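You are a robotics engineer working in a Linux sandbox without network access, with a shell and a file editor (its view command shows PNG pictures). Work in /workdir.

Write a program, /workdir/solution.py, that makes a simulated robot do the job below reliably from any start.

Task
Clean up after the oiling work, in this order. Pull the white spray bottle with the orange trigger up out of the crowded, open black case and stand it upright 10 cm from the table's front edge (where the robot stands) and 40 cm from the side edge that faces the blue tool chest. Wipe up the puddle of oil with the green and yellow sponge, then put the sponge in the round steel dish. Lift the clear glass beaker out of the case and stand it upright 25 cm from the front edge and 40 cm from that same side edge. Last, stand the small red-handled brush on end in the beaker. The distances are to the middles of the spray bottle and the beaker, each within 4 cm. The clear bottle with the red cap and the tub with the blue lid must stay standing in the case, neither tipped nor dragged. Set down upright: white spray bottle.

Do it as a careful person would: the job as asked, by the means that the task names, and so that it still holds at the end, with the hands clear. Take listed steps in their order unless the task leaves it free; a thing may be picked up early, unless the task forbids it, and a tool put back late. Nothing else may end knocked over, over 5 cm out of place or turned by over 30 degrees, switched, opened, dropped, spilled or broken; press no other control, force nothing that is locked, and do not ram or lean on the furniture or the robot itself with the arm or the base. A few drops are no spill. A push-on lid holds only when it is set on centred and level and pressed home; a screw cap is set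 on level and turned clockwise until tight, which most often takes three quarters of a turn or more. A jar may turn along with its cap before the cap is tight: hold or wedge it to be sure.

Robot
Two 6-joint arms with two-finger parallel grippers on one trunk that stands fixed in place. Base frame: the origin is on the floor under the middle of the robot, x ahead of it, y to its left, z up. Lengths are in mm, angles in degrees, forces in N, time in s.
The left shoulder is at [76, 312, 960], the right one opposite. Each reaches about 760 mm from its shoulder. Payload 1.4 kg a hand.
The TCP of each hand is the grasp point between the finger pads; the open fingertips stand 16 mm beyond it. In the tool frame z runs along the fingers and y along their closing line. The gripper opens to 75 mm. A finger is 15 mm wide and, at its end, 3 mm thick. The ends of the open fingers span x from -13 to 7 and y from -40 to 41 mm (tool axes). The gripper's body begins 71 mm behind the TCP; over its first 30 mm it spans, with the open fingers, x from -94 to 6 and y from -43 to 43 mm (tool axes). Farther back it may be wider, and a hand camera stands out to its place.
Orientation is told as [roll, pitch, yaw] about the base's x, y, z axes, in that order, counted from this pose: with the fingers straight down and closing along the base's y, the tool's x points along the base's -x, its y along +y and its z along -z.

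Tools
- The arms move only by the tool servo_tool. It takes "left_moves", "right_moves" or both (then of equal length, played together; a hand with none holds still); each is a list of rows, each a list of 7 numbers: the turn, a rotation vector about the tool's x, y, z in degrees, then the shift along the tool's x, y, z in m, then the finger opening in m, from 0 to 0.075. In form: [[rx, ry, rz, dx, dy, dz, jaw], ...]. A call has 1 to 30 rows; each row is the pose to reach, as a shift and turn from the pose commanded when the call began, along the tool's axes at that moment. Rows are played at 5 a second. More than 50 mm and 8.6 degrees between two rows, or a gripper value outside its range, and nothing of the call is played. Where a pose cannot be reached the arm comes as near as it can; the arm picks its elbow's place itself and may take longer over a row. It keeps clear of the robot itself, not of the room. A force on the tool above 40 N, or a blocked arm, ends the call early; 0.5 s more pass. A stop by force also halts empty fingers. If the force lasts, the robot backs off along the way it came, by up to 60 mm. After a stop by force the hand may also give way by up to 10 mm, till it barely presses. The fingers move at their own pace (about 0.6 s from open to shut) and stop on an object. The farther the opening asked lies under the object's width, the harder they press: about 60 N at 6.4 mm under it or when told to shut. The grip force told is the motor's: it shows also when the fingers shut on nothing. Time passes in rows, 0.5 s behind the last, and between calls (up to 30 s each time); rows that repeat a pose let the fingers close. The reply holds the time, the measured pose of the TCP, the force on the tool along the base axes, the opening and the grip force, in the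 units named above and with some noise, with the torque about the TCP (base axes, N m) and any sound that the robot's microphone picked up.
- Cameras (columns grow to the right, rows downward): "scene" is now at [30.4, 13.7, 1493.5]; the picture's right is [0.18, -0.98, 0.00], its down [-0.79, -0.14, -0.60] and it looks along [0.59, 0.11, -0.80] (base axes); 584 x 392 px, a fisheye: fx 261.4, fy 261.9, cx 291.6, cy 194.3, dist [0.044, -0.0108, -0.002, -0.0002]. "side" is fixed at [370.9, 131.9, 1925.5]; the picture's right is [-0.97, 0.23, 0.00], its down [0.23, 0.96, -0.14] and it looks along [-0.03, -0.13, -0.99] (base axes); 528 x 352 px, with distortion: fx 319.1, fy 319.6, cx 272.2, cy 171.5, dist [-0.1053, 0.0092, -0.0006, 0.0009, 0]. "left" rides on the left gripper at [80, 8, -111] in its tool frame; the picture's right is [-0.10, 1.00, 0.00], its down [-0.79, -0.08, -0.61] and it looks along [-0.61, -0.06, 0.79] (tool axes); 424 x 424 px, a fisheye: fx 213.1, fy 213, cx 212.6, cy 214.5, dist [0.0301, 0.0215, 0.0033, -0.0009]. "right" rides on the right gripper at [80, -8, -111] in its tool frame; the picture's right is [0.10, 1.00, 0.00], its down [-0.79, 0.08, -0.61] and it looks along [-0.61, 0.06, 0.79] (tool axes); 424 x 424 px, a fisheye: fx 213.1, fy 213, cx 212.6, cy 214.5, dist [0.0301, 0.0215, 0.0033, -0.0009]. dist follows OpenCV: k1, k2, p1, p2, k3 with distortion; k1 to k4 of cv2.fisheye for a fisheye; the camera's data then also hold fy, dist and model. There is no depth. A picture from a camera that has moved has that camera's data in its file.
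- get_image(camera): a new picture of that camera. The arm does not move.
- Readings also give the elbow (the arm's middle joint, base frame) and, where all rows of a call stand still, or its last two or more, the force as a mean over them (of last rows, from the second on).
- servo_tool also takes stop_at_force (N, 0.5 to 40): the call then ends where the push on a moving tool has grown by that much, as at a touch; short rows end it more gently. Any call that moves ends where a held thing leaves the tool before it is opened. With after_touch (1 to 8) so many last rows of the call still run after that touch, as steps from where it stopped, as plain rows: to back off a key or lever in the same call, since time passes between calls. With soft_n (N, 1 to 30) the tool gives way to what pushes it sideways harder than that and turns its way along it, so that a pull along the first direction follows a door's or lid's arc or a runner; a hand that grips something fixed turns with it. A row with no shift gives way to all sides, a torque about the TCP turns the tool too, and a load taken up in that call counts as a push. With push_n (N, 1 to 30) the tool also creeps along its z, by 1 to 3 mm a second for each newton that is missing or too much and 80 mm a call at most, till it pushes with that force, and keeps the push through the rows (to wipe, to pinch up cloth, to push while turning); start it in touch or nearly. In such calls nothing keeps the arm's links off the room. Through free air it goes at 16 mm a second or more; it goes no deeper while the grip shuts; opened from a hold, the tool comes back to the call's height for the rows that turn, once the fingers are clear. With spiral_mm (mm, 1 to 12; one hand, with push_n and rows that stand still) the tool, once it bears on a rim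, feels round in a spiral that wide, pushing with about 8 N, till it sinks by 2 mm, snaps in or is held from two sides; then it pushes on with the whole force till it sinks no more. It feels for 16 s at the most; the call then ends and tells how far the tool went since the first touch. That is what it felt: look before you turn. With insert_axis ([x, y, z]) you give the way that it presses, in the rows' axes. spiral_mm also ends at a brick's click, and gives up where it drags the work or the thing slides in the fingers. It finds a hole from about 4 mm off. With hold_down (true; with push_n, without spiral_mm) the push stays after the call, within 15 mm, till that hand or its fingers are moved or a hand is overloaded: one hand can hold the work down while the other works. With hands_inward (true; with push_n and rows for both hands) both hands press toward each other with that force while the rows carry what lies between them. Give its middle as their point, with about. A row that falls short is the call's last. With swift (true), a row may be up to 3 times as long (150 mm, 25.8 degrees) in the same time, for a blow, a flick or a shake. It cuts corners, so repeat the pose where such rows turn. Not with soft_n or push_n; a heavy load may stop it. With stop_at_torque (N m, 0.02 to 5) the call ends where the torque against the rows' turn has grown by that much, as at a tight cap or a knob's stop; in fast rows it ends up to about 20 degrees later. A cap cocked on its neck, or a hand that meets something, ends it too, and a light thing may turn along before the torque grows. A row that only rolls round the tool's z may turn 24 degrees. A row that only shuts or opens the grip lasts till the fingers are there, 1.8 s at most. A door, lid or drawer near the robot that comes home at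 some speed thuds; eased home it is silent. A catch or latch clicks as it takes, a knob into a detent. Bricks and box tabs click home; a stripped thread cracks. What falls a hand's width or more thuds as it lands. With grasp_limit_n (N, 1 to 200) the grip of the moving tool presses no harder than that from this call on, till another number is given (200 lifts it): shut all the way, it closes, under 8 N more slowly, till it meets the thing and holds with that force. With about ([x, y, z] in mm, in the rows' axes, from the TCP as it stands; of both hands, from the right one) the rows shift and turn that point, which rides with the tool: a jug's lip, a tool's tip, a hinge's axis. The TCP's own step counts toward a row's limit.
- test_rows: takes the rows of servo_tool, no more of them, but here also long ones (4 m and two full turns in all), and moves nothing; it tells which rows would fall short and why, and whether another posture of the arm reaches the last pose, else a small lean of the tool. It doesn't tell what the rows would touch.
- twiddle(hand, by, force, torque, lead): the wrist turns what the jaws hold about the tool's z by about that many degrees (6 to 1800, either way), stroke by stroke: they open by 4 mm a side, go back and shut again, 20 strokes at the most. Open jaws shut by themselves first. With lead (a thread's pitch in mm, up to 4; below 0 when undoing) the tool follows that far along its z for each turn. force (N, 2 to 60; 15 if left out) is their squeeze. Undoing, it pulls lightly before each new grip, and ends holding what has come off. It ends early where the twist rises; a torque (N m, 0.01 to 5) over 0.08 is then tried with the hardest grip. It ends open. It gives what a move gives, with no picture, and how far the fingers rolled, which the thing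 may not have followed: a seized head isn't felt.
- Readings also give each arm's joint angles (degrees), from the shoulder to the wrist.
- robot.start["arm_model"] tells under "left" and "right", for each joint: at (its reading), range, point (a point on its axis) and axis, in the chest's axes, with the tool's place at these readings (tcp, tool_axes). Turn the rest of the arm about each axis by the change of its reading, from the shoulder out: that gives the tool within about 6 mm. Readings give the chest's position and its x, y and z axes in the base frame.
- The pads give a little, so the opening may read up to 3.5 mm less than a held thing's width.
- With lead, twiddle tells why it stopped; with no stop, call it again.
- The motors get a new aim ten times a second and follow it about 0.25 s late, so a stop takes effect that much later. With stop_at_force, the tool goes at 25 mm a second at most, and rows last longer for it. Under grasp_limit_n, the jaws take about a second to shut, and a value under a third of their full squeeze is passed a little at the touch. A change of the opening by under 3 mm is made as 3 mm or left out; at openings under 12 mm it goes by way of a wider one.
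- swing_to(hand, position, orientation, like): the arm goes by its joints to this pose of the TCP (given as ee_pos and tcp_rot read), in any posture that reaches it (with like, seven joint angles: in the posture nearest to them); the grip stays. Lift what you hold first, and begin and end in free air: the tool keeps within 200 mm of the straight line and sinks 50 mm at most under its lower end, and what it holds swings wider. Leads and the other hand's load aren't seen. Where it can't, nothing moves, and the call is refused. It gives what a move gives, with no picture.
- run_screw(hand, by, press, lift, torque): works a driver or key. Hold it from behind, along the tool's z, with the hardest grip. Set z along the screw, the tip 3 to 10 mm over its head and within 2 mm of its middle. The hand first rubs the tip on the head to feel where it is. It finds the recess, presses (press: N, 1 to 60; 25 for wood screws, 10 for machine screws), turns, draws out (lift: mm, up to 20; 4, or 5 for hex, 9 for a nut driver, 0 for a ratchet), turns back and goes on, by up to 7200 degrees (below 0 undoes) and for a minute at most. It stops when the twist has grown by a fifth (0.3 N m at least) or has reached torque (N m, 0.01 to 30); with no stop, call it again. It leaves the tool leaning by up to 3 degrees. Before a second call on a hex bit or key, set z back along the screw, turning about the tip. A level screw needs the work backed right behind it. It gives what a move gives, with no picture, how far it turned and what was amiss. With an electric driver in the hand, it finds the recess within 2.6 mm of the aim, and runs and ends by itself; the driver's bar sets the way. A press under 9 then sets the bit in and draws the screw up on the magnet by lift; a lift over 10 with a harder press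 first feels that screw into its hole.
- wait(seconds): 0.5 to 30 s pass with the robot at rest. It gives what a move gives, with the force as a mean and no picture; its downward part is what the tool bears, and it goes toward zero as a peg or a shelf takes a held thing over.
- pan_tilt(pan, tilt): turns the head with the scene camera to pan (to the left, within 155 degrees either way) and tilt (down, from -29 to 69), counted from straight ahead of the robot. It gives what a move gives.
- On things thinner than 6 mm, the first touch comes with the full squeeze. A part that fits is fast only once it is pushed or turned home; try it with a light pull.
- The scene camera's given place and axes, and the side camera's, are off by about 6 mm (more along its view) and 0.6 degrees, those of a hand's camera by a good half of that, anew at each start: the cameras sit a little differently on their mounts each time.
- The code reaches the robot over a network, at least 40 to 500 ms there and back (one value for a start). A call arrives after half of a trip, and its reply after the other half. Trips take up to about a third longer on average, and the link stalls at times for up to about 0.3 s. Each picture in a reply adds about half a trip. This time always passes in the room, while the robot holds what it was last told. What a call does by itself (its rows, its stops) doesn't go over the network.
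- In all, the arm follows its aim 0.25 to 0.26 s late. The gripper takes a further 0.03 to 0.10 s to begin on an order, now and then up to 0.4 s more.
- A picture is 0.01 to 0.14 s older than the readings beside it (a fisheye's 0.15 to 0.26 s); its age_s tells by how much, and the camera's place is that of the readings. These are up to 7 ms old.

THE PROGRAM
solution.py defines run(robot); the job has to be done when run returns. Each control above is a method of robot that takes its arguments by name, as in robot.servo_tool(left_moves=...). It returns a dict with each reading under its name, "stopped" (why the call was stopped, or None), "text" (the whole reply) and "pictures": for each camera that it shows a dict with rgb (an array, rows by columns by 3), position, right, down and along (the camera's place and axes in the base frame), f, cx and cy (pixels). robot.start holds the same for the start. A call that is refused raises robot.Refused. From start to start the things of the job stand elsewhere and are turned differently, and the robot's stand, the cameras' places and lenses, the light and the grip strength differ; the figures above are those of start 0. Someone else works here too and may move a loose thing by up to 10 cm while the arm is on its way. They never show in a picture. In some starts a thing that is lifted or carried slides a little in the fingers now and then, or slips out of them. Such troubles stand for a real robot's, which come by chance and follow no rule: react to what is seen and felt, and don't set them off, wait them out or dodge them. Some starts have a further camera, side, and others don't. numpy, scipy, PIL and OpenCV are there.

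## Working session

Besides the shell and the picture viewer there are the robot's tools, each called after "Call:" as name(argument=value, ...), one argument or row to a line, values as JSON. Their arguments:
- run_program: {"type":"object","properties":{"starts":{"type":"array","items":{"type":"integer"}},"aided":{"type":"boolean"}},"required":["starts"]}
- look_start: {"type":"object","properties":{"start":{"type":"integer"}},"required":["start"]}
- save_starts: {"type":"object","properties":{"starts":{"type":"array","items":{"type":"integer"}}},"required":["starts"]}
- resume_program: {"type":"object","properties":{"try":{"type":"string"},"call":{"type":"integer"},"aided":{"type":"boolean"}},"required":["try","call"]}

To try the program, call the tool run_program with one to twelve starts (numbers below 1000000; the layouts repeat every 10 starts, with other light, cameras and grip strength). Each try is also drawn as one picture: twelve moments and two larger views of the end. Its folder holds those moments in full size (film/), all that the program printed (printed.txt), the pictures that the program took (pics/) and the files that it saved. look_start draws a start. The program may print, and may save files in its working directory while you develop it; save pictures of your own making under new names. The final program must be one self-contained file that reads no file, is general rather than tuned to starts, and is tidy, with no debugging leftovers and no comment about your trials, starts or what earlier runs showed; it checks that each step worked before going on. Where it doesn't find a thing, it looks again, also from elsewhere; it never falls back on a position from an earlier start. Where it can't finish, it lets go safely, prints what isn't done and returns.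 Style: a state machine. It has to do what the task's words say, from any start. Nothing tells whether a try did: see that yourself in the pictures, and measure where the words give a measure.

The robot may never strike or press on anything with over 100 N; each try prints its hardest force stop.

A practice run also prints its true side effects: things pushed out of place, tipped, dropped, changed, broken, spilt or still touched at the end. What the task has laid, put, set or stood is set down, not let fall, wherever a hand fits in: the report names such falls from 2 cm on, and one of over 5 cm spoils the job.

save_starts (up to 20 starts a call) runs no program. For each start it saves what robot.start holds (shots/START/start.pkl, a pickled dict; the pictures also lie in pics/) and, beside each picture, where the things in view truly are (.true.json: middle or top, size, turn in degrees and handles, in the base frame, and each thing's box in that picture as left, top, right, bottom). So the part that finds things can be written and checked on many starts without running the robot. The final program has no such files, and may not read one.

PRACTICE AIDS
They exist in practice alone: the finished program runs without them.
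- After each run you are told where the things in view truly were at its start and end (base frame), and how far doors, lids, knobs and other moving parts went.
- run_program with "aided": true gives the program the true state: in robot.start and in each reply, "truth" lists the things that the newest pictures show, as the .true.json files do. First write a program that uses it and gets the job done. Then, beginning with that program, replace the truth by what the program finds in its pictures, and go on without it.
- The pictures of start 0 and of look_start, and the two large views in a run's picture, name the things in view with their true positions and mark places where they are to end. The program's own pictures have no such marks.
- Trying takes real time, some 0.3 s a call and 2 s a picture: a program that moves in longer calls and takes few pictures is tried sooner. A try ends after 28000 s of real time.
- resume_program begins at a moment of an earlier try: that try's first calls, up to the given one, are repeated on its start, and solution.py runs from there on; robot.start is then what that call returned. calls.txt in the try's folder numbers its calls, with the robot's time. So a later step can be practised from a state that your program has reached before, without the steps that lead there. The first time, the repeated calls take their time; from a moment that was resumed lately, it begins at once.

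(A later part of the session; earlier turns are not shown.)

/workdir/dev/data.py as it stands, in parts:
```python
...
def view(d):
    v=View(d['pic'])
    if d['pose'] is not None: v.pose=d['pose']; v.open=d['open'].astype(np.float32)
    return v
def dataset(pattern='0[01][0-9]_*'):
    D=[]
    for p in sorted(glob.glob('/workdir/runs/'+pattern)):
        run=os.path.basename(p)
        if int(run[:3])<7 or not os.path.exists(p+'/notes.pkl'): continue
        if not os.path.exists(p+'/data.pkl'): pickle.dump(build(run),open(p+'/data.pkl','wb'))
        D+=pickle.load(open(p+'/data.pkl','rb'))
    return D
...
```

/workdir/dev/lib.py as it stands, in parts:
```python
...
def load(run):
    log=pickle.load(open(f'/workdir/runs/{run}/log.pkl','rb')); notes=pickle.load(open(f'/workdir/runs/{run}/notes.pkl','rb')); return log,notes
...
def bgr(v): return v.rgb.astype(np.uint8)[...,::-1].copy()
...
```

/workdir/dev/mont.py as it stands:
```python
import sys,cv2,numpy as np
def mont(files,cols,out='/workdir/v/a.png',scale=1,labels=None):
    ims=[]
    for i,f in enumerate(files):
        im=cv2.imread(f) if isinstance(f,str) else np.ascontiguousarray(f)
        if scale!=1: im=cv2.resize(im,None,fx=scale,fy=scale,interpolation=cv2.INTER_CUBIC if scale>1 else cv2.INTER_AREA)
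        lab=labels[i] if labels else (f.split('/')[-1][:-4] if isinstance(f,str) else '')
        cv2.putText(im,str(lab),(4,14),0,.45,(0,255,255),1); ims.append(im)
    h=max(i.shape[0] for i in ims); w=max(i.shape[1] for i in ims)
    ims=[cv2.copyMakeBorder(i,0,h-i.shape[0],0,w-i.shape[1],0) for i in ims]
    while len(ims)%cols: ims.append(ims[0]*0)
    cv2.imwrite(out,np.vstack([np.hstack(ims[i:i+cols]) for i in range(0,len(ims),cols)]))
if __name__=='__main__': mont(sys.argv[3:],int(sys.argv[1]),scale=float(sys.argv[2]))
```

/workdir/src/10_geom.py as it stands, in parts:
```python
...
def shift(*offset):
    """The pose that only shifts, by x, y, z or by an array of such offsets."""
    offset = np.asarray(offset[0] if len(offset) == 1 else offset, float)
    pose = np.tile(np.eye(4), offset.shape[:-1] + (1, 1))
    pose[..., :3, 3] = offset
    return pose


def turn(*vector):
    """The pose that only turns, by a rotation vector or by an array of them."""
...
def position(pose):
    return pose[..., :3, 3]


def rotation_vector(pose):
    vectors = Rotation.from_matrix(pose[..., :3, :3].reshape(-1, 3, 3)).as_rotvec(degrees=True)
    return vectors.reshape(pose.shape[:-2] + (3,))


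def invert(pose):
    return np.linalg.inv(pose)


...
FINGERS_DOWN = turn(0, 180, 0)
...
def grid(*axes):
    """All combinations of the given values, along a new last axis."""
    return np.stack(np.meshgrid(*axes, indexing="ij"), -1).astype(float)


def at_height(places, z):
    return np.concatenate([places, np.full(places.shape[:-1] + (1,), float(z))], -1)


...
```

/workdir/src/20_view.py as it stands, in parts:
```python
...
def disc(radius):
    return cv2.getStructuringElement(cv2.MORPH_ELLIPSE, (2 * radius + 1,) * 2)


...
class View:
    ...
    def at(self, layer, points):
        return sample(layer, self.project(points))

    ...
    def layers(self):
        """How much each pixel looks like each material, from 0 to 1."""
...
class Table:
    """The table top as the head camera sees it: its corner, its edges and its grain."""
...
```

```bash
cd /workdir && grep -v -E ' way | look ' runs/012_start7/debug.txt | cut -c1-130 | sed -n '22,62p'; echo; grep -v -E ' way | look ' runs/012_start4/debug.txt | cut -c1-130 | sed -n '/STATE BRUSH/,$p'; echo;  grep -v -E ' way | look ' runs/012_start9/debug.txt | cut -c1-130 | sed -n '/STATE BRUSH/,$p'; cd dev; python3 events.py 012_start4 012_start6 012_start7 012_start9 | cut -c1-150
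```

```text
17 grip spray bottle 0.69 0.87 [  0.9  -0.   -0.3   3.8  -0.   -1.    0.   -0.   -0.3   0.   -0.9 206.6]
19 sight spray bottle 0.96 [455.7 231.2] 90.0 err [ 0.3  1.8 -0.5]
23 settled [-0.2  0.3 -0.2 -0.3  0.   1.2] [ 8.8 -1.   2.1]
24 shut [-0.2 -0.1 -0.2  0.4  0.1  0.7] [ 3.3 -0.1  0.6] 23.9 50.2
27 goal spray bottle 0.18
36 down 9.9 [-0.4 -0.5  0.1  0.7 -0.8  2.7] [ 1.5 -0.9 -3.2]
42 sight spray bottle 0.93 [455.7  30.9] 104.0 err [ 1.2  2.2 -1.6]
42 STATE WIPE 77
46 sight sponge 1.0 [ 490.4 -325.9] 134.0 err [0.2 0.2 0. ]
46 grip sponge 0.44 0.71 [ 0.9 -0.  -0.5  3.5 -0.  -1.   0.  -0.  -0.5  0.  -0.9 24. ]
48 sight sponge 0.98 [ 490.6 -325.2] 134.0 err [0.3 0.8 0. ]
56 settled [ 0.4  0.2  0.2  0.5  1.6 -3. ] [-1.3 -2.3  0. ]
57 shut [ 0.4 -0.3  0.1  2.2  1.6 -2. ] [ 0.7 -0.9  0.1] 26.0 9.6
60 wipe 0.79
71 down 10.4 [ 0.5 -0.7  0.   2.1  1.7 -3.5] [-2.7 -2.  10.1]
90 oil 1 1.0
90 STATE SPONGE 161
90 goal sponge 0.1
92 sight dish 0.6 [ 658.4 -276.3] 0.0 err [-1.8 -1.5 -0. ]
104 down 8.5 [ 0.  -0.9 -0.1  2.8  0.3 -0.9] [-3.6 -0.9  4. ]
112 sight sponge 0.53 [ 665.6 -287.1] 160.0 err [  6.4 -14.3   0. ]
114 sight sponge 0.5 [ 682.  -284.5] 2.0 err [ 22.9 -11.8   0. ]
117 sight sponge 0.51 [ 683.4 -330.4] 85.0 err [ 24.2 -57.6   0. ]
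119 sight sponge 0.42 [ 693.7 -306.7] 95.0 err [ 34.6 -33.9   0. ]
122 sight sponge 0.55 [ 702.  -288.8] 3.0 err [ 42.8 -16.1   0. ]
126 sight sponge 0.51 [ 686.1 -290.7] 0.0 err [ 26.9 -18.    0. ]
129 sight sponge 0.55 [ 355.9 -134.7] 159.0 err [-303.2  138.     0. ]
129 TROUBLE the sponge is nowhere in sight
129 STATE RECOVER 222
129 STATE SPONGE 222
132 sight dish 0.62 [ 659.4 -277. ] 0.0 err [-0.8 -2.3 -0. ]
135 sight sponge 0.49 [ 685.9 -275.4] 2.0 err [26.7 -2.7  0. ]
138 sight sponge 0.5 [ 665.4 -298.7] 90.0 err [  6.2 -26.    0. ]
140 sight sponge 0.42 [ 689.2 -306. ] 81.0 err [ 30.1 -33.2   0. ]
143 sight sponge 0.57 [ 694.2 -315. ] 131.0 err [ 35.1 -42.3   0. ]
146 sight sponge 0.48 [ 631.1 -302. ] 37.0 err [-28.1 -29.2   0. ]
149 sight sponge 0.55 [ 355.9 -130.2] 161.0 err [-303.2  142.5    0. ]
149 TROUBLE the sponge is nowhere in sight
149 STATE RECOVER 258
149 STATE SPONGE 258
152 sight dish 0.65 [ 661.7 -276.9] 0.0 err [ 1.5 -2.2 -0. ]

154 STATE BRUSH 257
159 sight brush 0.97 [556.7 -69.6] 3.0 err [-3.5 -1.6 -0.7]
159 grip brush 0.73 2.63 [ -0.9   0.    0.5 -57.5   0.    1.    0.    0.   -0.5   0.   -0.9  16. ]
164 sight brush 0.92 [556.4 -68.5] 4.0 err [-3.8 -0.5  0. ]
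169 settled [ 0.1 -0.2  0.   0.1  0.  -0.9] [2.3 1.4 0.2]
170 shut [ 0.1 -0.   0.1 -0.6  0.1 -1.5] [0.2 0.7 1.1] 22.2 41.5
173 goal brush inf
173 rest 0.65 [ 434.5 -158.8  740. ] -40.00000000000002
185 down 7.6 [ 0.1 -0.4  0.   1.5  0.7 -1.1] [-1.5  0.5  7.7]
190 grip brush 0.2 0.75 [  0.9  -0.    0.3 -50.2  -0.   -1.   -0.    0.    0.3   0.   -0.9  19.4]
196 sight brush 0.99 [ 436.9 -158.1] -39.0 err [-2.8  3.3  0.4]
204 settled [-0.1 -0.7  0.1  1.5  0.6  2.4] [-3.5 -0.5  8. ]
205 shut [-0.4  0.3 -0.1 -1.2 -1.6 -5.5] [-1.1 -0.2  3.3] 0.0 4.2
205 TROUBLE the brush is not between the fingers
205 STATE RECOVER 349
210 STATE BRUSH 357
213 sight brush 0.99 [431.8 -80.9] -34.0 err [-4.4 -2.7 -0.7]
215 sight brush 0.96 [432.6 -78.7] -33.0 err [-3.6 -0.5 -0. ]
215 grip brush 1.37 3.27 [ -0.9   0.   -0.5 -57.5   0.    1.    0.    0.    0.5   0.   -0.9  20. ]
217 sight brush 0.83 [431.6 -75.7] -33.0 err [-4.6  2.6  0.7]
226 settled [-0.2  0.3 -0.1 -1.4 -0.3 -2.8] [ 2.   0.5 -0.9]
227 shut [-0.1  0.3 -0.1 -1.5 -0.8 -2.9] [ 0.3  0.1 -0.2] 22.2 40.7
230 goal brush inf
230 rest 0.85 [ 431.2 -166.3  740. ] -40.00000000000002
241 down 8.7 [ 0.5 -0.1 -0.1  1.5  1.  -2.6] [-2.2 -1.5  6.4]
246 grip brush 0.05 0.79 [  1.   -0.    0.2 -50.1  -0.   -1.   -0.    0.    0.2   0.   -1.   18.7]
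249 sight brush 1.0 [ 436.2 -166.5] -40.0 err [-0.5  1.8  0.3]
254 settled [-0.1  0.3 -0.1 -0.4 -0.2 -0.6] [-0.9 -0.7  1.1]
255 shut [-0.1  0.3 -0.1 -0.4 -0.3 -0.9] [-1.1  0.2  1.4] 21.8 41.5
258 goal brush 0.81
267 sight beaker 0.42 [555.9  40.8] 0.0 err [-1.5 -3.1  0. ]
280 down 8.1 [ 0.7 -0.8  0.1  1.4  1.7 -0.5] [-2.  -1.4  4.3]
290 sight beaker 0.41 [557.1  41.9] 0.0 err [-0.4 -2.1  0. ]
290 brush stands 38
290 STATE INSPECT 507
292 sight dish 0.59 [ 620.  -199.7] 0.0 err [-2.5 -0.3  0. ]
292 sight spray bottle 0.88 [404.5  37.4] 108.0 err [ 0.9 -4.2  3.5]
292 sight sponge 0.76 [ 624.6 -197.9] 9.0 err [0.1 2.5 0. ]
292 oil 0 1.0

157 STATE BRUSH 256
161 sight brush 0.99 [487.4 -32.6] 160.0 err [-3.5 -3.5  0.3]
161 grip brush 2.61 4.51 [  0.9  -0.   -0.5 -50.5  -0.   -1.    0.    0.   -0.5   0.   -0.9  16. ]
164 sight brush 0.83 [485.4 -29.3] 159.0 err [-5.5 -0.2 -0.5]
173 settled [ 0.2  0.   0.3  0.7  0.6 -1.9] [ 2.7  1.6 -0.1]
174 shut [-0.1  0.1  0.2 -0.8 -0.4 -1.3] [ 2.7  1.6 -0.1] 22.1 40.3
177 goal brush inf
177 rest 0.79 [393.8 -30.5 740. ] 180.0
189 down 9.7 [ 0.  -0.3 -0.   1.1  0.8 -0.2] [-5.6 -3.5  6.2]
194 grip brush 0.06 1.23 [  1.  -0.  -0. -50.  -0.  -1.   0.   0.  -0.   0.  -1.  18.]
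199 sight brush 0.98 [400.  -27.8] 180.0 err [-1.9 -1.2  1. ]
205 settled [-0.1  0.1 -0.  -0.1 -0.1 -0.5] [0.2 0.3 0.3]
206 shut [-0.2  0.4 -0.  -1.2 -0.8 -2.1] [-3.6 -1.4  1.5] 22.1 39.9
209 goal brush 1.26
219 sight beaker 0.47 [494.8  99.2] 0.0 err [-7.1 -4.2  0. ]
236 down 9.0 [ 1.1 -0.5  0.5  1.   1.2 -1.7] [-3.5 -1.2  2.8]
246 sight beaker 0.46 [495.1  96.7] 0.0 err [-6.7 -6.7  0. ]
246 brush stands 36
246 STATE INSPECT 409
248 sight dish 0.61 [ 540.3 -169.7] 0.0 err [-8.9 -0.3 -0. ]
248 sight spray bottle 0.89 [343.8  92. ] 106.0 err [-1.4 -9.4  1. ]
248 sight sponge 0.8 [ 548.5 -172.2] 14.0 err [-4.7 -1.8  0. ]
248 oil 0 1.0
012_start4
   28 t60 slide bottle [10.   5.1 -0.5] tilt 1 gap 23.7
   62 t119 slide sponge [ 1.7 -5.5 -0.7] tilt None gap 39.2
   79 t142 slide sponge [ 1.3 -4.8 -0.5] tilt None gap 39.2
   90 t156 slide sponge [ 0.2 -5.2  0.7] tilt None gap 39.2
   99 t168 slide sponge [3.3 0.5 3.1] tilt None gap 39.2
   104 t178 slide sponge [3.7 4.9 1.1] tilt None gap 39.2
   143 t243 slide bottle [ -5.6   1.5 -12.5] tilt 0 gap 5.5
   144 t244 slide bottle [ -6.1   0.6 -11.3] tilt 0 gap 5.5
   146-147 t249 moved beaker [551.  40. 792.]->[553.  42. 787.] tilt 0 hand at 55->60
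   174 t301 slide  brush [-14.3   2.1  -1.5] tilt 2 gap 22.2
   197-198 t339 moved  brush [ 437. -162.  746.]->[419. -92. 746.] tilt 0 hand at 100->76
   205-206 t351 moved  brush [423. -92. 746.]->[433. -79. 746.] tilt 0 hand at 49->53
   231 t398 slide  brush [4.5 5.  0.3] tilt 2 gap 22.2
   259 t450 slide  brush [19.3  5.6 -6.9] tilt 78 gap 21.8
012_start6
   79 t160 slide  brush [4.9 3.4 2.8] tilt 0 gap 38.2
   113-114 t215 moved sponge [ 731. -336.  774.]->[ 734. -336.  770.] tilt None hand at 9->16
   134 t254 slide bottle [-2.7 -1.3  3.4] tilt 0 gap 6.9
   135 t256 slide bottle [13.2 -1.  22.9] tilt 0 gap 6.9
   136 t257 slide bottle [11.3 -0.2 13.6] tilt 0 gap 6.9
012_start7
   52-53 t102 moved sponge [ 483. -320.  758.]->[ 483. -316.  773.] tilt None hand at 27->3
   61 t120 slide sponge [ 5.  -1.7 -1.7] tilt None gap 26.0
   85 t154 slide  brush [-3.5 -3.5  1.1] tilt 0 gap 26.0
   86 t155 slide  brush [18.1  3.3 23.8] tilt 0 gap 26.0
   88 t160 slide sponge [-4.1 -4.  -0. ] tilt None gap 26.0
   91 t166 slide sponge [1.9 5.8 1.4] tilt None gap 26.0
   247 t431 slide bottle [-13.6   3.2 -19.3] tilt 0 gap 5.0
   248 t432 slide bottle [ -3.9  -2.4 -10.8] tilt 0 gap 5.0
   249 t434 slide bottle [-3.8  0.2 -6.5] tilt 0 gap 5.0
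   283 t495 slide  brush [-4.9  4.4 -0.8] tilt 2 gap 22.1
   317 t547 slide  brush [12.   5.4 -6.1] tilt 82 gap 22.1
   318 t550 slide  brush [-5.8 -8.5  4.4] tilt 89 gap 22.1
012_start9
   30 t62 slide bottle [-15.1  -6.9   2.7] tilt 1 gap 23.8
   176 t291 slide sponge [14.2  1.8 23.9] tilt None gap 22.1
   210 t349 slide  brush [-1.1  1.6 -7.3] tilt 61 gap 22.1
   236-237 t391 moved  brush [495. 110. 825.]->[499. 112. 818.] tilt 62 hand at 47->55
```

```bash
cd /workdir/dev && cat trace.py; cat > t_f.py <<'E'
from lib import *
# true offset of the hand (as I believe it) against the sponge while descending
run=sys.argv[1]; a,b=int(sys.argv[2]),int(sys.argv[3]); arm=sys.argv[4]; nm=sys.argv[5]
log,notes=load(run); P0=None
for i in range(b,a-1,-1):
    n,k,r=log[i]
    if n=='servo_tool':
        P=shift(r[arm+'_ee_pos'])@turn(Rotation.from_euler('xyz',r[arm+'_tcp_rot'],degrees=True).as_rotvec(degrees=True))@FINGERS_DOWN
        if P0 is None: P0=P
        t=[t for t in r['truth'] if t['name']==nm]
        print(i,round(r['t'],1),'in final tool axes',position(invert(P0)@P),rotation_vector(invert(P0)@P),'z',(P[2,3]-P0[2,3]).round(1),'F',r[arm+'_ft_force'],'gap',r[arm+'_finger_gap'],t[0]['centre'] if t else '',len(k[arm+'_moves']))
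E
python3 t_f.py 012_start7 47 56 right sponge; python3 - <<'E'
import sys; sys.path.insert(0,'/workdir/dev')
from data import *
D=[d for d in dataset('012_start7') if d['i'] in (46,48,90,112)]
mont([bgr(view(d)) for d in D],4)
E
```

```text
from lib import *
run,arm,a,b=sys.argv[1],sys.argv[2],int(sys.argv[3]),int(sys.argv[4]); names=sys.argv[5:]
log,notes=load(run)
for i in range(a,min(b+1,len(log))):
    n,k,r=log[i]; tr=[(t['name'][:6],np.array(t['centre']),t.get('tilt',t.get('top_z'))) for t in r.get('truth') or [] if any(x in t['name'] for x in names)]
    if n=='get_image': print(i,k['camera'],*tr); continue
    rows=k.get(arm+'_moves'); 
    print(i,n[:5],len(rows) if rows else '',np.array(rows[-1])*[1,1,1,1e3,1e3,1e3,1e3] if rows else '','->',np.array(r[arm+'_ee_pos']),np.array(r[arm+'_tcp_rot']),'F',np.array(r[arm+'_ft_force']),r[arm+'_finger_gap'],r[arm+'_finger_force'],r['stopped'] or '',*tr)
56 105.0 in final tool axes [ 0. -0. -0.] [ 0. -0. -0.] z 0.0 F [-1.3, -2.3, 0.0] gap 75.0 [480.0, -317.0, 773.0] 2
55 103.8 in final tool axes [ 2.5 -3.2  0.8] [0.5 0.1 0. ] z -2.1 F [-2.9, -1.0, 0.4] gap 75.0 [480.0, -317.0, 773.0] 2
54 102.7 in final tool axes [ 4.  -3.7  1.7] [ 0.4  0.2 -0.1] z -3.7 F [-1.8, -1.2, 1.8] gap 75.0 [480.0, -317.0, 773.0] 2
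53 101.6 in final tool axes [-3.6 -3.8 -3.8] [ 0.9 -0.6  0.1] z 5.0 F [-0.8, -0.9, 3.2] gap 75.0 [483.0, -316.0, 773.0] 3
52 100.3 in final tool axes [-10.9  -2.  -14.6] [ 0.6 -0.9  0.1] z 18.1 F [-0.4, -1.0, 3.6] gap 75.0 [483.0, -320.0, 758.0] 3
51 99.0 in final tool axes [-18.1   1.7 -25.8] [-0.1 -0.7  0.1] z 31.5 F [-0.3, -1.0, 1.6] gap 75.0 [484.0, -319.0, 756.0] 3
50 97.6 in final tool axes [-22.7  -0.7 -37.1] [ 0.2 -0.4  0.1] z 43.4 F [0.5, 0.5, 0.6] gap 75.0 [484.0, -319.0, 756.0] 2
49 96.5 in final tool axes [-25.2  -0.9 -38.7] [-0.  -0.5  0.4] z 46.1 F [-4.3, -0.1, 2.4] gap 75.0 [484.0, -319.0, 756.0] 4
47 94.5 in final tool axes [-34.9   1.  -55.3] [ 0.1  0.  -0.3] z 65.4 F [0.5, -0.9, 2.0] gap 75.0 [484.0, -319.0, 756.0] 10
```

View /workdir/v/a.png

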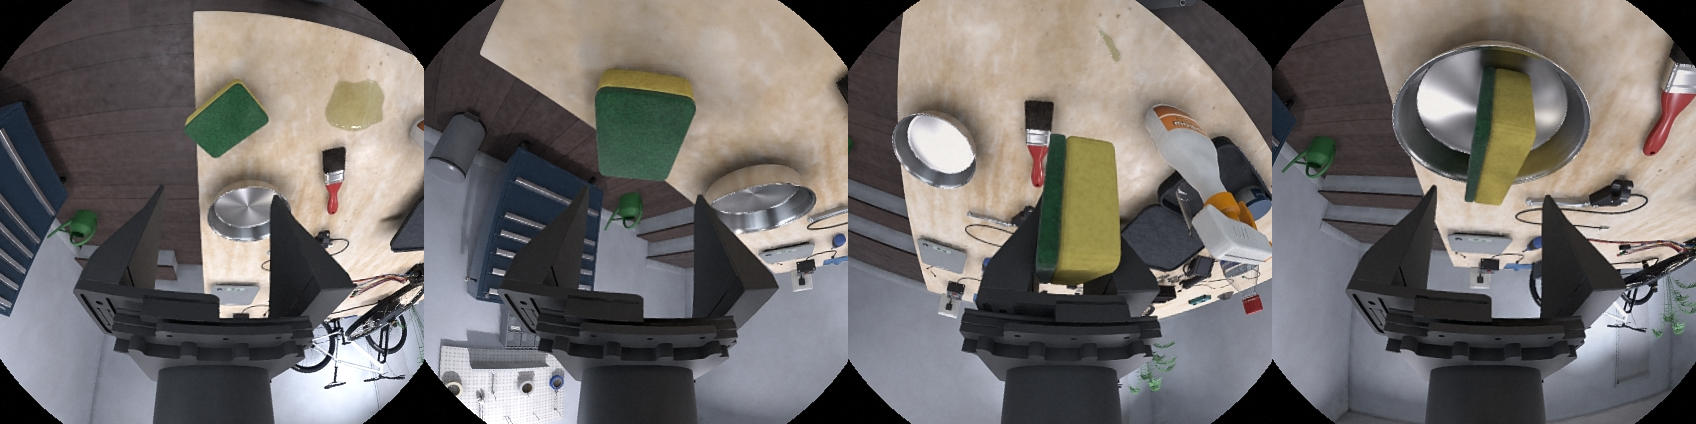

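```bash
cd /workdir/dev && cat > t_g.py <<'E'
from data import *
ims=[];lab=[]
for run,idx in (('012_start7',(7,46,90,112,119)),('012_start4',(7,None)),('012_start6',(7,None)),('012_start9',(7,None))):
    D=dataset(run); B=None
    if None in idx: idx=[int(l.split()[0]) for l in open(f'/workdir/runs/{run}/debug.txt') if ' oil ' in l]
    v0=view(D[1]); c=Table.CELLS; y=v0.at(v0.layers['yellow'],c)>.2; y&=(c[...,0]<600)&(c[...,1]<0)&(c[...,1]>-330); y=cv2.morphologyEx(y.astype(np.uint8),cv2.MORPH_OPEN,disc(5)); m=np.median(c[y>0],0)
    for d in D:
        if d['i'] in idx:
            v=view(d); P=m+at_height(grid(np.arange(-80,80,.8),np.arange(-80,80,.8)),0)
            ims.append(v.at(v.rgb,P).astype(np.uint8)[...,::-1].copy()); lab.append(run[-6:]+' %d%s'%(d['i'],d['cam'][0]))
            col=v.at(v.colour,P); ims.append(np.clip(np.dstack([v.at(v.layers['yellow'],P)*255,(col[...,1]-col[...,2])*600,128+(col[...,0]-col[...,1])*900]),0,255).astype(np.uint8)); lab.append('')
            if d['i']==90:
                b=col[...,1]-col[...,2]; k=b>np.percentile(b,99.5); print(col[k].mean(0)*100,col[~k].mean(0)*100,v.at(v.layers['yellow'],P)[k].mean())
            if d['i']==46: k=v.at(v.layers['yellow'],P)>.3; print(col[k].mean(0)*100,col[~k].mean(0)*100,v.at(v.layers['yellow'],P)[k].mean())
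mont(ims,8,labels=lab)
E
python3 t_g.py
```

```text
[-18.7 -18.8 -40.6] [-0.8 -0.2 -1.5] 0.5417189
[-18.8 -16.2 -30.4] [-3.  -3.5 -5.9] 0.12642273
```

View /workdir/v/a.png

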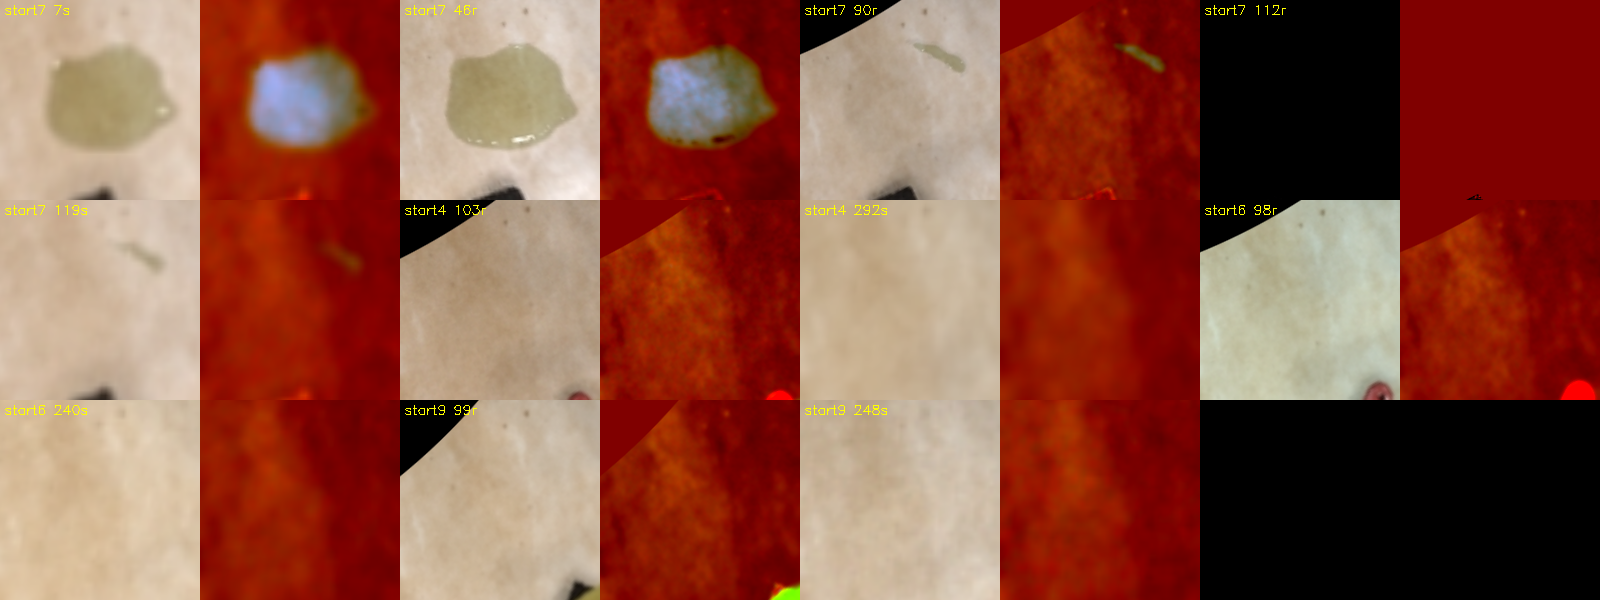

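```bash
cd /workdir; ls; wc -l src/*; cat build.sh; cat src/00_head.py src/10_geom.py src/20_view.py
```

```text
__pycache__
build.sh
dev
pics
runs
shots
solution.py
src
start0
v
   24 src/00_head.py
  105 src/10_geom.py
  291 src/20_view.py
  234 src/30_things.py
  313 src/40_arm.py
  100 src/50_plan.py
  135 src/55_bench.py
  385 src/60_job.py
  176 src/70_machine.py
 1763 total
#!/bin/bash
# build.sh final: the clean program; build.sh <extra files>: with dev lines and the extras
cd /workdir
if [ "$1" = final ]; then for f in src/*.py; do grep -v '#DEV' $f | sed -e :a -e '/^\n*$/{$d;N;ba' -e '}'; printf '\n\n'; done | sed -e :a -e '/^\n*$/{$d;N;ba' -e '}' > solution.py
else cat src/*.py "$@" > solution.py; fi
python3 -m py_compile solution.py && wc -l solution.py
"""Clean up after the oiling work.

Lengths are in mm, angles in degrees, forces in N. A pose is a 4 x 4 matrix. All places are
told in the frame in which the head camera sees the table; each hand camera is tied to that
frame by the wood grain, which also calibrates its arm.
"""
import enum
import itertools
from collections import Counter
from dataclasses import dataclass, replace
from functools import cached_property

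import cv2
import numpy as np
from scipy.spatial.transform import Rotation

TABLE_Z = 740.0
UP = np.array([0.0, 0.0, 1.0])


class Trouble(Exception):
    """A step did not work; the text says why."""


# ------------------------------------------------------------------ geometry

def shift(*offset):
    """The pose that only shifts, by x, y, z or by an array of such offsets."""
    offset = np.asarray(offset[0] if len(offset) == 1 else offset, float)
    pose = np.tile(np.eye(4), offset.shape[:-1] + (1, 1))
    pose[..., :3, 3] = offset
    return pose


def turn(*vector):
    """The pose that only turns, by a rotation vector or by an array of them."""
    vector = np.asarray(vector[0] if len(vector) == 1 else vector, float)
    pose = shift(np.zeros_like(vector))
    matrices = Rotation.from_rotvec(vector.reshape(-1, 3), degrees=True).as_matrix()
    pose[..., :3, :3] = matrices.reshape(vector.shape + (3,))
    return pose


def position(pose):
    return pose[..., :3, 3]


def rotation_vector(pose):
    vectors = Rotation.from_matrix(pose[..., :3, :3].reshape(-1, 3, 3)).as_rotvec(degrees=True)
    return vectors.reshape(pose.shape[:-2] + (3,))


def invert(pose):
    return np.linalg.inv(pose)


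def transform(pose, points):
    """Points (n, 3) carried by one pose or by each of many."""
    return np.asarray(points) @ np.swapaxes(pose[..., :3, :3], -1, -2) + pose[..., None, :3, 3]


def raised(pose, height):
    return shift(0, 0, height) @ pose


def nudged(pose, change):
    """The pose turned about its own place by change[:3] and shifted by change[3:]."""
    result = turn(change[..., :3]) @ pose
    result[..., :3, 3] = position(pose) + change[..., 3:]
    return result


def difference(pose, base):
    """The change that nudges base into pose."""
    return np.concatenate([rotation_vector(pose @ invert(base)),
                           position(pose) - position(base)], -1)


def line(start, end, step=30.0, step_angle=6.0):
    """Poses on the straight way from start (left out) to end."""
    change = difference(end, start)
    count = int(max(1, np.ceil(norm(change[3:]) / step), np.ceil(norm(change[:3]) / step_angle)))
    return nudged(np.tile(start, (count, 1, 1)), np.arange(1, count + 1)[:, None] / count * change)


def on_table(x, y, yaw=0.0):
    """The pose of a thing that stands on the table."""
    x, y, yaw = np.broadcast_arrays(x, y, yaw)
    return shift(np.stack([x, y, np.full(x.shape, TABLE_Z)], -1)) @ turn(yaw[..., None] * UP)


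FINGERS_DOWN = turn(0, 180, 0)


def tool_pose(place, yaw=0.0, lean=0.0):
    """Fingers down at a place, closing level; a positive lean points them towards the yaw."""
    return shift(place) @ turn(0, 0, yaw) @ turn(0, -lean, 0) @ FINGERS_DOWN


def yaw_of(pose):
    return np.degrees(np.arctan2(pose[..., 1, 0], pose[..., 0, 0]))


def heading(vector):
    return float(np.degrees(np.arctan2(vector[1], vector[0])))


def wrap(angle, period=360.0):
    return (angle + period / 2) % period - period / 2


def norm(vector):
    return np.linalg.norm(vector, axis=-1)


def grid(*axes):
    """All combinations of the given values, along a new last axis."""
    return np.stack(np.meshgrid(*axes, indexing="ij"), -1).astype(float)


def at_height(places, z):
    return np.concatenate([places, np.full(places.shape[:-1] + (1,), float(z))], -1)


def circle(radius, z, count=24, centre=(0, 0)):
    angles = np.linspace(0, 2 * np.pi, count, endpoint=False)
    return at_height(centre + radius * np.stack([np.cos(angles), np.sin(angles)], -1), z)


# ------------------------------------------------------------------ pictures

def blur(image, sigma):
    return cv2.GaussianBlur(image, (0, 0), sigma, borderType=cv2.BORDER_REFLECT)


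def disc(radius):
    return cv2.getStructuringElement(cv2.MORPH_ELLIPSE, (2 * radius + 1,) * 2)


def sample(image, pixels):
    """The image at any array of (column, row) places; zero outside."""
    flat = np.asarray(pixels, np.float32).reshape(-1, 2)
    padded = np.pad(flat, ((0, -len(flat) % 1024), (0, 0))).reshape(-1, 1024, 2)
    values = cv2.remap(np.asarray(image, np.float32), padded, None, cv2.INTER_LINEAR)
    channels = image.shape[2:]
    return values.reshape((-1,) + channels)[:len(flat)].reshape(pixels.shape[:-1] + channels)


def ramp(value, zero, one):
    """0 at zero, 1 at one, and straight in between."""
    return np.clip((value - zero) / (one - zero), 0, 1)


class View:
    """A fisheye picture with its camera's pose, and its colours relative to the table's wood."""

    def __init__(self, picture):
        self.rgb = picture["rgb"].astype(np.float32)
        self.focal = np.array([picture["f"], picture.get("fy", picture["f"])])
        self.centre = np.array([picture["cx"], picture["cy"]])
        self.distortion = np.asarray(picture.get("dist", np.zeros(4)), float)[:4]
        axes = np.stack([picture["right"], picture["down"], picture["along"]], 1)
        self.pose = shift(picture["position"]) @ turn(rotation_vector(axes))
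        rows, columns = self.rgb.shape[:2]
        self.pixels = grid(np.arange(rows), np.arange(columns))[..., ::-1]
        self.open = (norm(self.pixels - self.centre) < 0.53 * columns).astype(np.float32)
        self.screen([])

    def _bend(self, angle):
        return 1 + angle ** 2 * np.polyval(self.distortion[::-1], angle ** 2)

    def project(self, points, pose=None):
        pose = self.pose if pose is None else pose
        local = (points - position(pose)) @ pose[:3, :3]
        radius = np.hypot(local[..., 0], local[..., 1]) + 1e-9
        angle = np.minimum(np.arctan2(radius, local[..., 2]), 1.7)
        return local[..., :2] * (angle * self._bend(angle) / radius)[..., None] * self.focal \
            + self.centre

    def rays(self, pixels):
        offset = (pixels - self.centre) / self.focal
        radius = norm(offset) + 1e-9
        angle = radius
        for _ in range(6):
            angle = radius / self._bend(angle)
        local = np.concatenate([offset * (np.sin(angle) / radius)[..., None],
                                np.cos(angle)[..., None]], -1)
        return local @ self.pose[:3, :3].T

    def at(self, layer, points):
        return sample(layer, self.project(points))

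    def _paint(self, image, points, value):
        outline = cv2.convexHull(self.project(points).round().astype(np.int32))
        cv2.fillConvexPoly(image, outline, value)
        cv2.polylines(image, [outline], True, value, 4)

    def hide(self, points):
        """Leave out what a body with these points covers; to be called before layers are read."""
        self._paint(self.open, points, 0)

    def screen(self, bodies):
        """From now on count what lies behind these convex bodies as out of sight."""
        self.depth = np.full(self.open.shape, 1e4, np.float32)
        distances = [float(norm(body.mean(0) - position(self.pose))) for body in bodies]
        for index in np.argsort(distances)[::-1]:
            self._paint(self.depth, bodies[index], distances[index])

    def sees(self, points):
        """The pixels of points, and whether nothing known stands before them."""
        pixels = self.project(points)
        return pixels, norm(points - position(self.pose)) < sample(self.depth, pixels)

    @cached_property
    def colour(self):
        """The logarithm of each channel over that of the wood."""
        image = blur(self.rgb, 0.6) + 4
        rays = self.rays(self.pixels[::3, ::3])
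        reach = (TABLE_Z - self.pose[2, 3]) / np.minimum(rays[..., 2], -1e-3)
        x, y, _ = np.moveaxis(position(self.pose) + rays * reach[..., None], -1, 0)
        near = image[::3, ::3][(x > 200) & (x < 1000) & (abs(y) < 800)]
        near = near if len(near) > 100 else image.reshape(-1, 3)
        grey = near.mean(1)
        return np.log(image / np.median(near[grey > 0.72 * np.percentile(grey, 92)], 0))

    @cached_property
    def layers(self):
        """How much each pixel looks like each material, from 0 to 1."""
        light = self.colour.mean(2)
        red = self.colour[..., 0] - self.colour[..., 1]
        blue = self.colour[..., 2] - self.colour[..., 1]
        lit = ramp(light, -2.6, -2.0)
        layers = {
            "wood": ramp(light, -0.6, -0.35) * ramp(light, 0.4, 0.25) * ramp(abs(blue), 0.17, 0.11)
            * ramp(abs(red + 0.45 * blue), 0.08, 0.05),
            "green": ramp(red, -0.15, -0.45) * ramp(blue, 0.1, -0.05) * lit,
            "red": ramp(red, 0.15, 0.55) * ramp(blue, -0.25, -0.05) * lit,
            "orange": ramp(red, 0.05, 0.2) * ramp(blue, -0.2, -0.55) * lit,
            "yellow": ramp(red, 0.15, 0.05) * ramp(red, -0.3, -0.15) * ramp(blue, -0.12, -0.3) * lit,
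            "blue": ramp(blue - red, 0.29, 0.38) * ramp(blue, 0.1, 0.17) * ramp(light, -1.5, -1.1),
            "grey": ramp(blue - red, 0.06, 0.16) * ramp(blue - red, 0.5, 0.36)
            * ramp(light, -1.3, -0.9),
            "dark": ramp(light, -0.5, -1.2),
        }
        layers["white"] = layers["grey"] * ramp(light, -0.85, -0.5)
        layers["pale"] = np.maximum(layers["grey"], layers["orange"])
        layers["steel"] = ramp(blue - red, 0.08, 0.16) * ramp(blue - red, 0.5, 0.36) \
            * ramp(light, -1.5, -1.1)
        around = cv2.medianBlur(np.clip(60 * light + 200, 0, 255).astype(np.uint8), 11)
        layers["gleam"] = ramp(light - (around - 200.0) / 60, 0.03, 0.3)
        return {name: (layer * self.open).astype(np.float32) for name, layer in layers.items()}

    @cached_property
    def edges(self):
        """The structure tensor of the brightness."""
        down, right = np.gradient(np.log(blur(self.rgb.mean(2), 0.7) + 25))
        return blur(np.dstack([right * right, right * down, down * down]), 1.0)

    def fingertip(self, expected):
        """The pixel of the fingertip near the expected one, if it stands out clearly."""
        zoom = 4
        steps = np.arange(-16, 16, 1 / zoom)
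        light = sample(self.colour.mean(2), expected + grid(steps, steps)[..., ::-1])
        dark = light < -0.51
        labels = cv2.connectedComponents(dark.astype(np.uint8))[1]
        finger = dark & (labels == np.bincount(labels[-1][dark[-1]], minlength=2).argmax())
        top = finger.any(1).argmax()
        if not 4 * zoom < top < len(steps) - 4 * zoom:
            return None
        beyond = light[top - 4 * zoom:top - zoom][:, finger[top + zoom]]
        if not 2 < finger[top + 3 * zoom].sum() / zoom < 7.5 or np.median(beyond) < -0.29:
            return None
        return expected + [steps[finger[top + 2 * zoom]].mean(), steps[top]]


def band_pass(values, mask, fine, wide):
    """The detail between two widths inside a mask, and the weight that it deserves."""
    mask = mask.astype(np.float32)
    near, far = blur(mask, fine), blur(mask, wide)
    detail = blur(values * mask, fine) / (near + 1e-3) - blur(values * mask, wide) / (far + 1e-3)
    return detail, np.clip(2 * near - 1, 0, 1) * mask


def fit_line(points, direction, within):
    """The point and direction of the line, near a direction, that most of the points lie on."""
    best = np.empty((0, 2))
    for angle in np.radians(np.arange(-within, within + 0.1, 0.25) + direction):
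        across = points @ [-np.sin(angle), np.cos(angle)]
        order = np.sort(across)
        counts = np.searchsorted(order, order + 5) - np.arange(len(order))
        if counts.max() > len(best):
            best = points[abs(across - order[counts.argmax()] - 2.5) <= 2.5]
    if len(best) < 60:
        raise Trouble("an edge of the table is not in sight")
    return best.mean(0), np.linalg.svd(best - best.mean(0), full_matrices=False)[2][0]


class Table:
    """The table top as the head camera sees it: its corner, its edges and its grain."""

    STEP = 2.5
    CELLS = at_height(grid(np.arange(100, 1100, STEP), np.arange(-750, 950, STEP)), TABLE_Z)
    COARSE, FINE = (2.8, 12.0), (1.2, 5.6)

    def __init__(self, views):
        self.grain = np.mean([view.at(self._grain(view), self.CELLS) for view in views], 0)
        wood = np.mean([view.at(view.layers["wood"], self.CELLS) for view in views], 0) > 0.6
        opened = cv2.morphologyEx(wood.astype(np.uint8), cv2.MORPH_OPEN, disc(2))
        count, labels, stats, _ = cv2.connectedComponentsWithStats(opened)
        if count < 2 or stats[1:, 4].max() * self.STEP ** 2 < 2e5:
            raise Trouble("the table is not in sight")
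        top = labels == 1 + stats[1:, 4].argmax()
        front, along_front = fit_line(self._edge(top, 0), 90, 35)
        yaw = wrap(heading(along_front) - 90, 180)
        side, along_side = fit_line(self._edge(top, 1), yaw, 2)
        reach = np.linalg.solve(np.stack([along_front, -along_side], 1), side - front)[0]
        # x runs inwards from the front edge, y inwards from the edge beside the tool chest.
        self.corner = on_table(*(front + reach * along_front), yaw)
        self.inside = transform(invert(self.corner), self.CELLS)[..., :2].min(-1)
        if (top & (self.inside < -20)).sum() > 400:
            raise Trouble("an edge of the table is hidden")
        self.wood = cv2.erode((wood & (self.inside > 0)).astype(np.uint8), disc(2)) > 0
        places = grid(np.arange(0, 560, 4), np.arange(0, 900, 4)).reshape(-1, 2)
        self.places = transform(self.corner, at_height(places, 0))[:, :2]

    @staticmethod
    def _grain(view):
        return 0.4 * view.colour[..., 1] + 0.6 * view.colour[..., 2]

    def _edge(self, top, axis):
        """The places where the top begins along an axis: the innermost steep fall of light."""
        light = np.moveaxis(np.exp(self.grain), axis, 0)
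        top, cells = np.moveaxis(top, axis, 0), np.moveaxis(self.CELLS, axis, 0)
        points = []
        for column, first in enumerate(top.argmax(0)):
            if 6 < first < len(top) - 30 and top[first:first + 16, column].all():
                profile = light[first - 5:first + 16, column]
                level = np.median(profile[-5:])
                below = np.flatnonzero(profile[:-5] < 0.8 * level)
                if len(below):
                    last = below[-1]
                    part = ramp(0.8 * level, profile[last], profile[last + 1] + 1e-6)
                    place = cells[first - 5 + last, column, :2].copy()
                    place[axis] += (part - 0.4) * self.STEP
                    points.append(place)
        if len(points) < 60:
            raise Trouble("an edge of the table is not in sight")
        return np.array(points)

    def spot(self, from_front, from_side):
        return transform(self.corner, [[from_front, from_side, 0]])[0, :2]

    def cell(self, places):
        return ((places[..., :2] - self.CELLS[0, 0, :2]) / self.STEP)[..., ::-1]

    def register(self, view, search):
        """The camera pose under which the view's grain lies on the table's, and how sure that is.

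        With search, turns of several degrees are tried first. Returns None without a good match.
        """
        reach = norm(self.CELLS[..., :2] - position(view.pose)[:2])
        steep = reach < 2.3 * (view.pose[2, 3] - TABLE_Z)
        rows, columns = np.nonzero(steep & self.wood)
        if len(rows) < 1500:
            return None
        window = np.s_[rows.min():rows.max() + 1, columns.min():columns.max() + 1]
        cells, usable, reference = self.CELLS[window], (steep & self.wood)[window], self.grain[window]
        wood = cv2.erode((view.layers["wood"] > 0.5).astype(np.uint8), disc(2))
        image = np.dstack([blur(self._grain(view), 0.8), wood])

        def laid_flat(pose, widths):
            seen = sample(image, view.project(cells, pose))
            return band_pass(seen[..., 0], usable & (seen[..., 1] > 0.9), *widths)

        pose = view.pose
        if search:
            pose = self._search_turn(pose, cells, *laid_flat(pose, self.COARSE))
        prior = np.diag([1 / 5.0 ** 2] * 3 + [1 / 25.0 ** 2] * 3)
        for widths in [self.COARSE] * 4 + [self.FINE] * 6:
            seen, weight = laid_flat(pose, widths)
            used = weight > 0.3
            if used.sum() < 1200:
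                return None
            known = band_pass(reference, weight > 0, *widths)[0]
            seen *= known[used].std() / (seen[used].std() + 1e-9)
            slope = np.stack(np.gradient((seen + known) / 2, self.STEP), -1)[used]
            rays = cells[used] - position(pose)
            slope = np.column_stack([slope, -(slope * rays[:, :2]).sum(1) / rays[:, 2]])
            jacobian = np.hstack([np.radians(np.cross(rays, slope)), slope])
            miss = (seen - known)[used]
            scale = 1.48 * np.median(abs(miss)) + 1e-6
            trust = weight[used] / (1 + (miss / 2 / scale) ** 2) ** 2 / (3.5 * widths[0] * scale) ** 2
            information = jacobian.T * trust @ jacobian + prior
            pull = jacobian.T * trust @ miss - prior @ difference(pose, view.pose)
            step = 1.3 * np.linalg.solve(information, pull)
            pose = nudged(pose, step)
        match = np.corrcoef(np.clip(seen[used], -0.04, 0.04), np.clip(known[used], -0.04, 0.04))[0, 1]
        view.match = match, abs(step).max(), used.sum() #DEV
        return (pose, np.linalg.inv(information)) if match > 0.55 and abs(step).max() < 0.6 else None

    def _search_turn(self, pose, cells, seen, weight):
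        """The turn of the camera, in coarse steps, under which the grain matches best."""
        chosen = np.flatnonzero(weight > 0.5)
        if len(chosen) < 500:
            return pose
        chosen = chosen[::max(1, len(chosen) // 1200)]
        values = np.clip(seen.ravel()[chosen], -0.04, 0.04)
        rays = cells.reshape(-1, 3)[chosen] - position(pose)
        steps = np.arange(-7.5, 7.6, 1.25)
        turns = grid(steps, steps, steps).reshape(-1, 3)
        pivot = transform(pose, [[0, 0, 135]])[0]
        poses = shift(pivot) @ turn(turns) @ shift(-pivot) @ pose
        rays = transform(turn(turns), rays)
        origins = position(poses)[:, None]
        places = origins + rays * ((TABLE_Z - origins[..., 2]) / rays[..., 2])[..., None]
        known, known_weight = band_pass(self.grain, self.wood, *self.COARSE)
        known = sample(np.clip(known, -0.04, 0.04) * known_weight, self.cell(places))
        return poses[np.argmax(known @ values / (norm(known) + 1e-3))]
```

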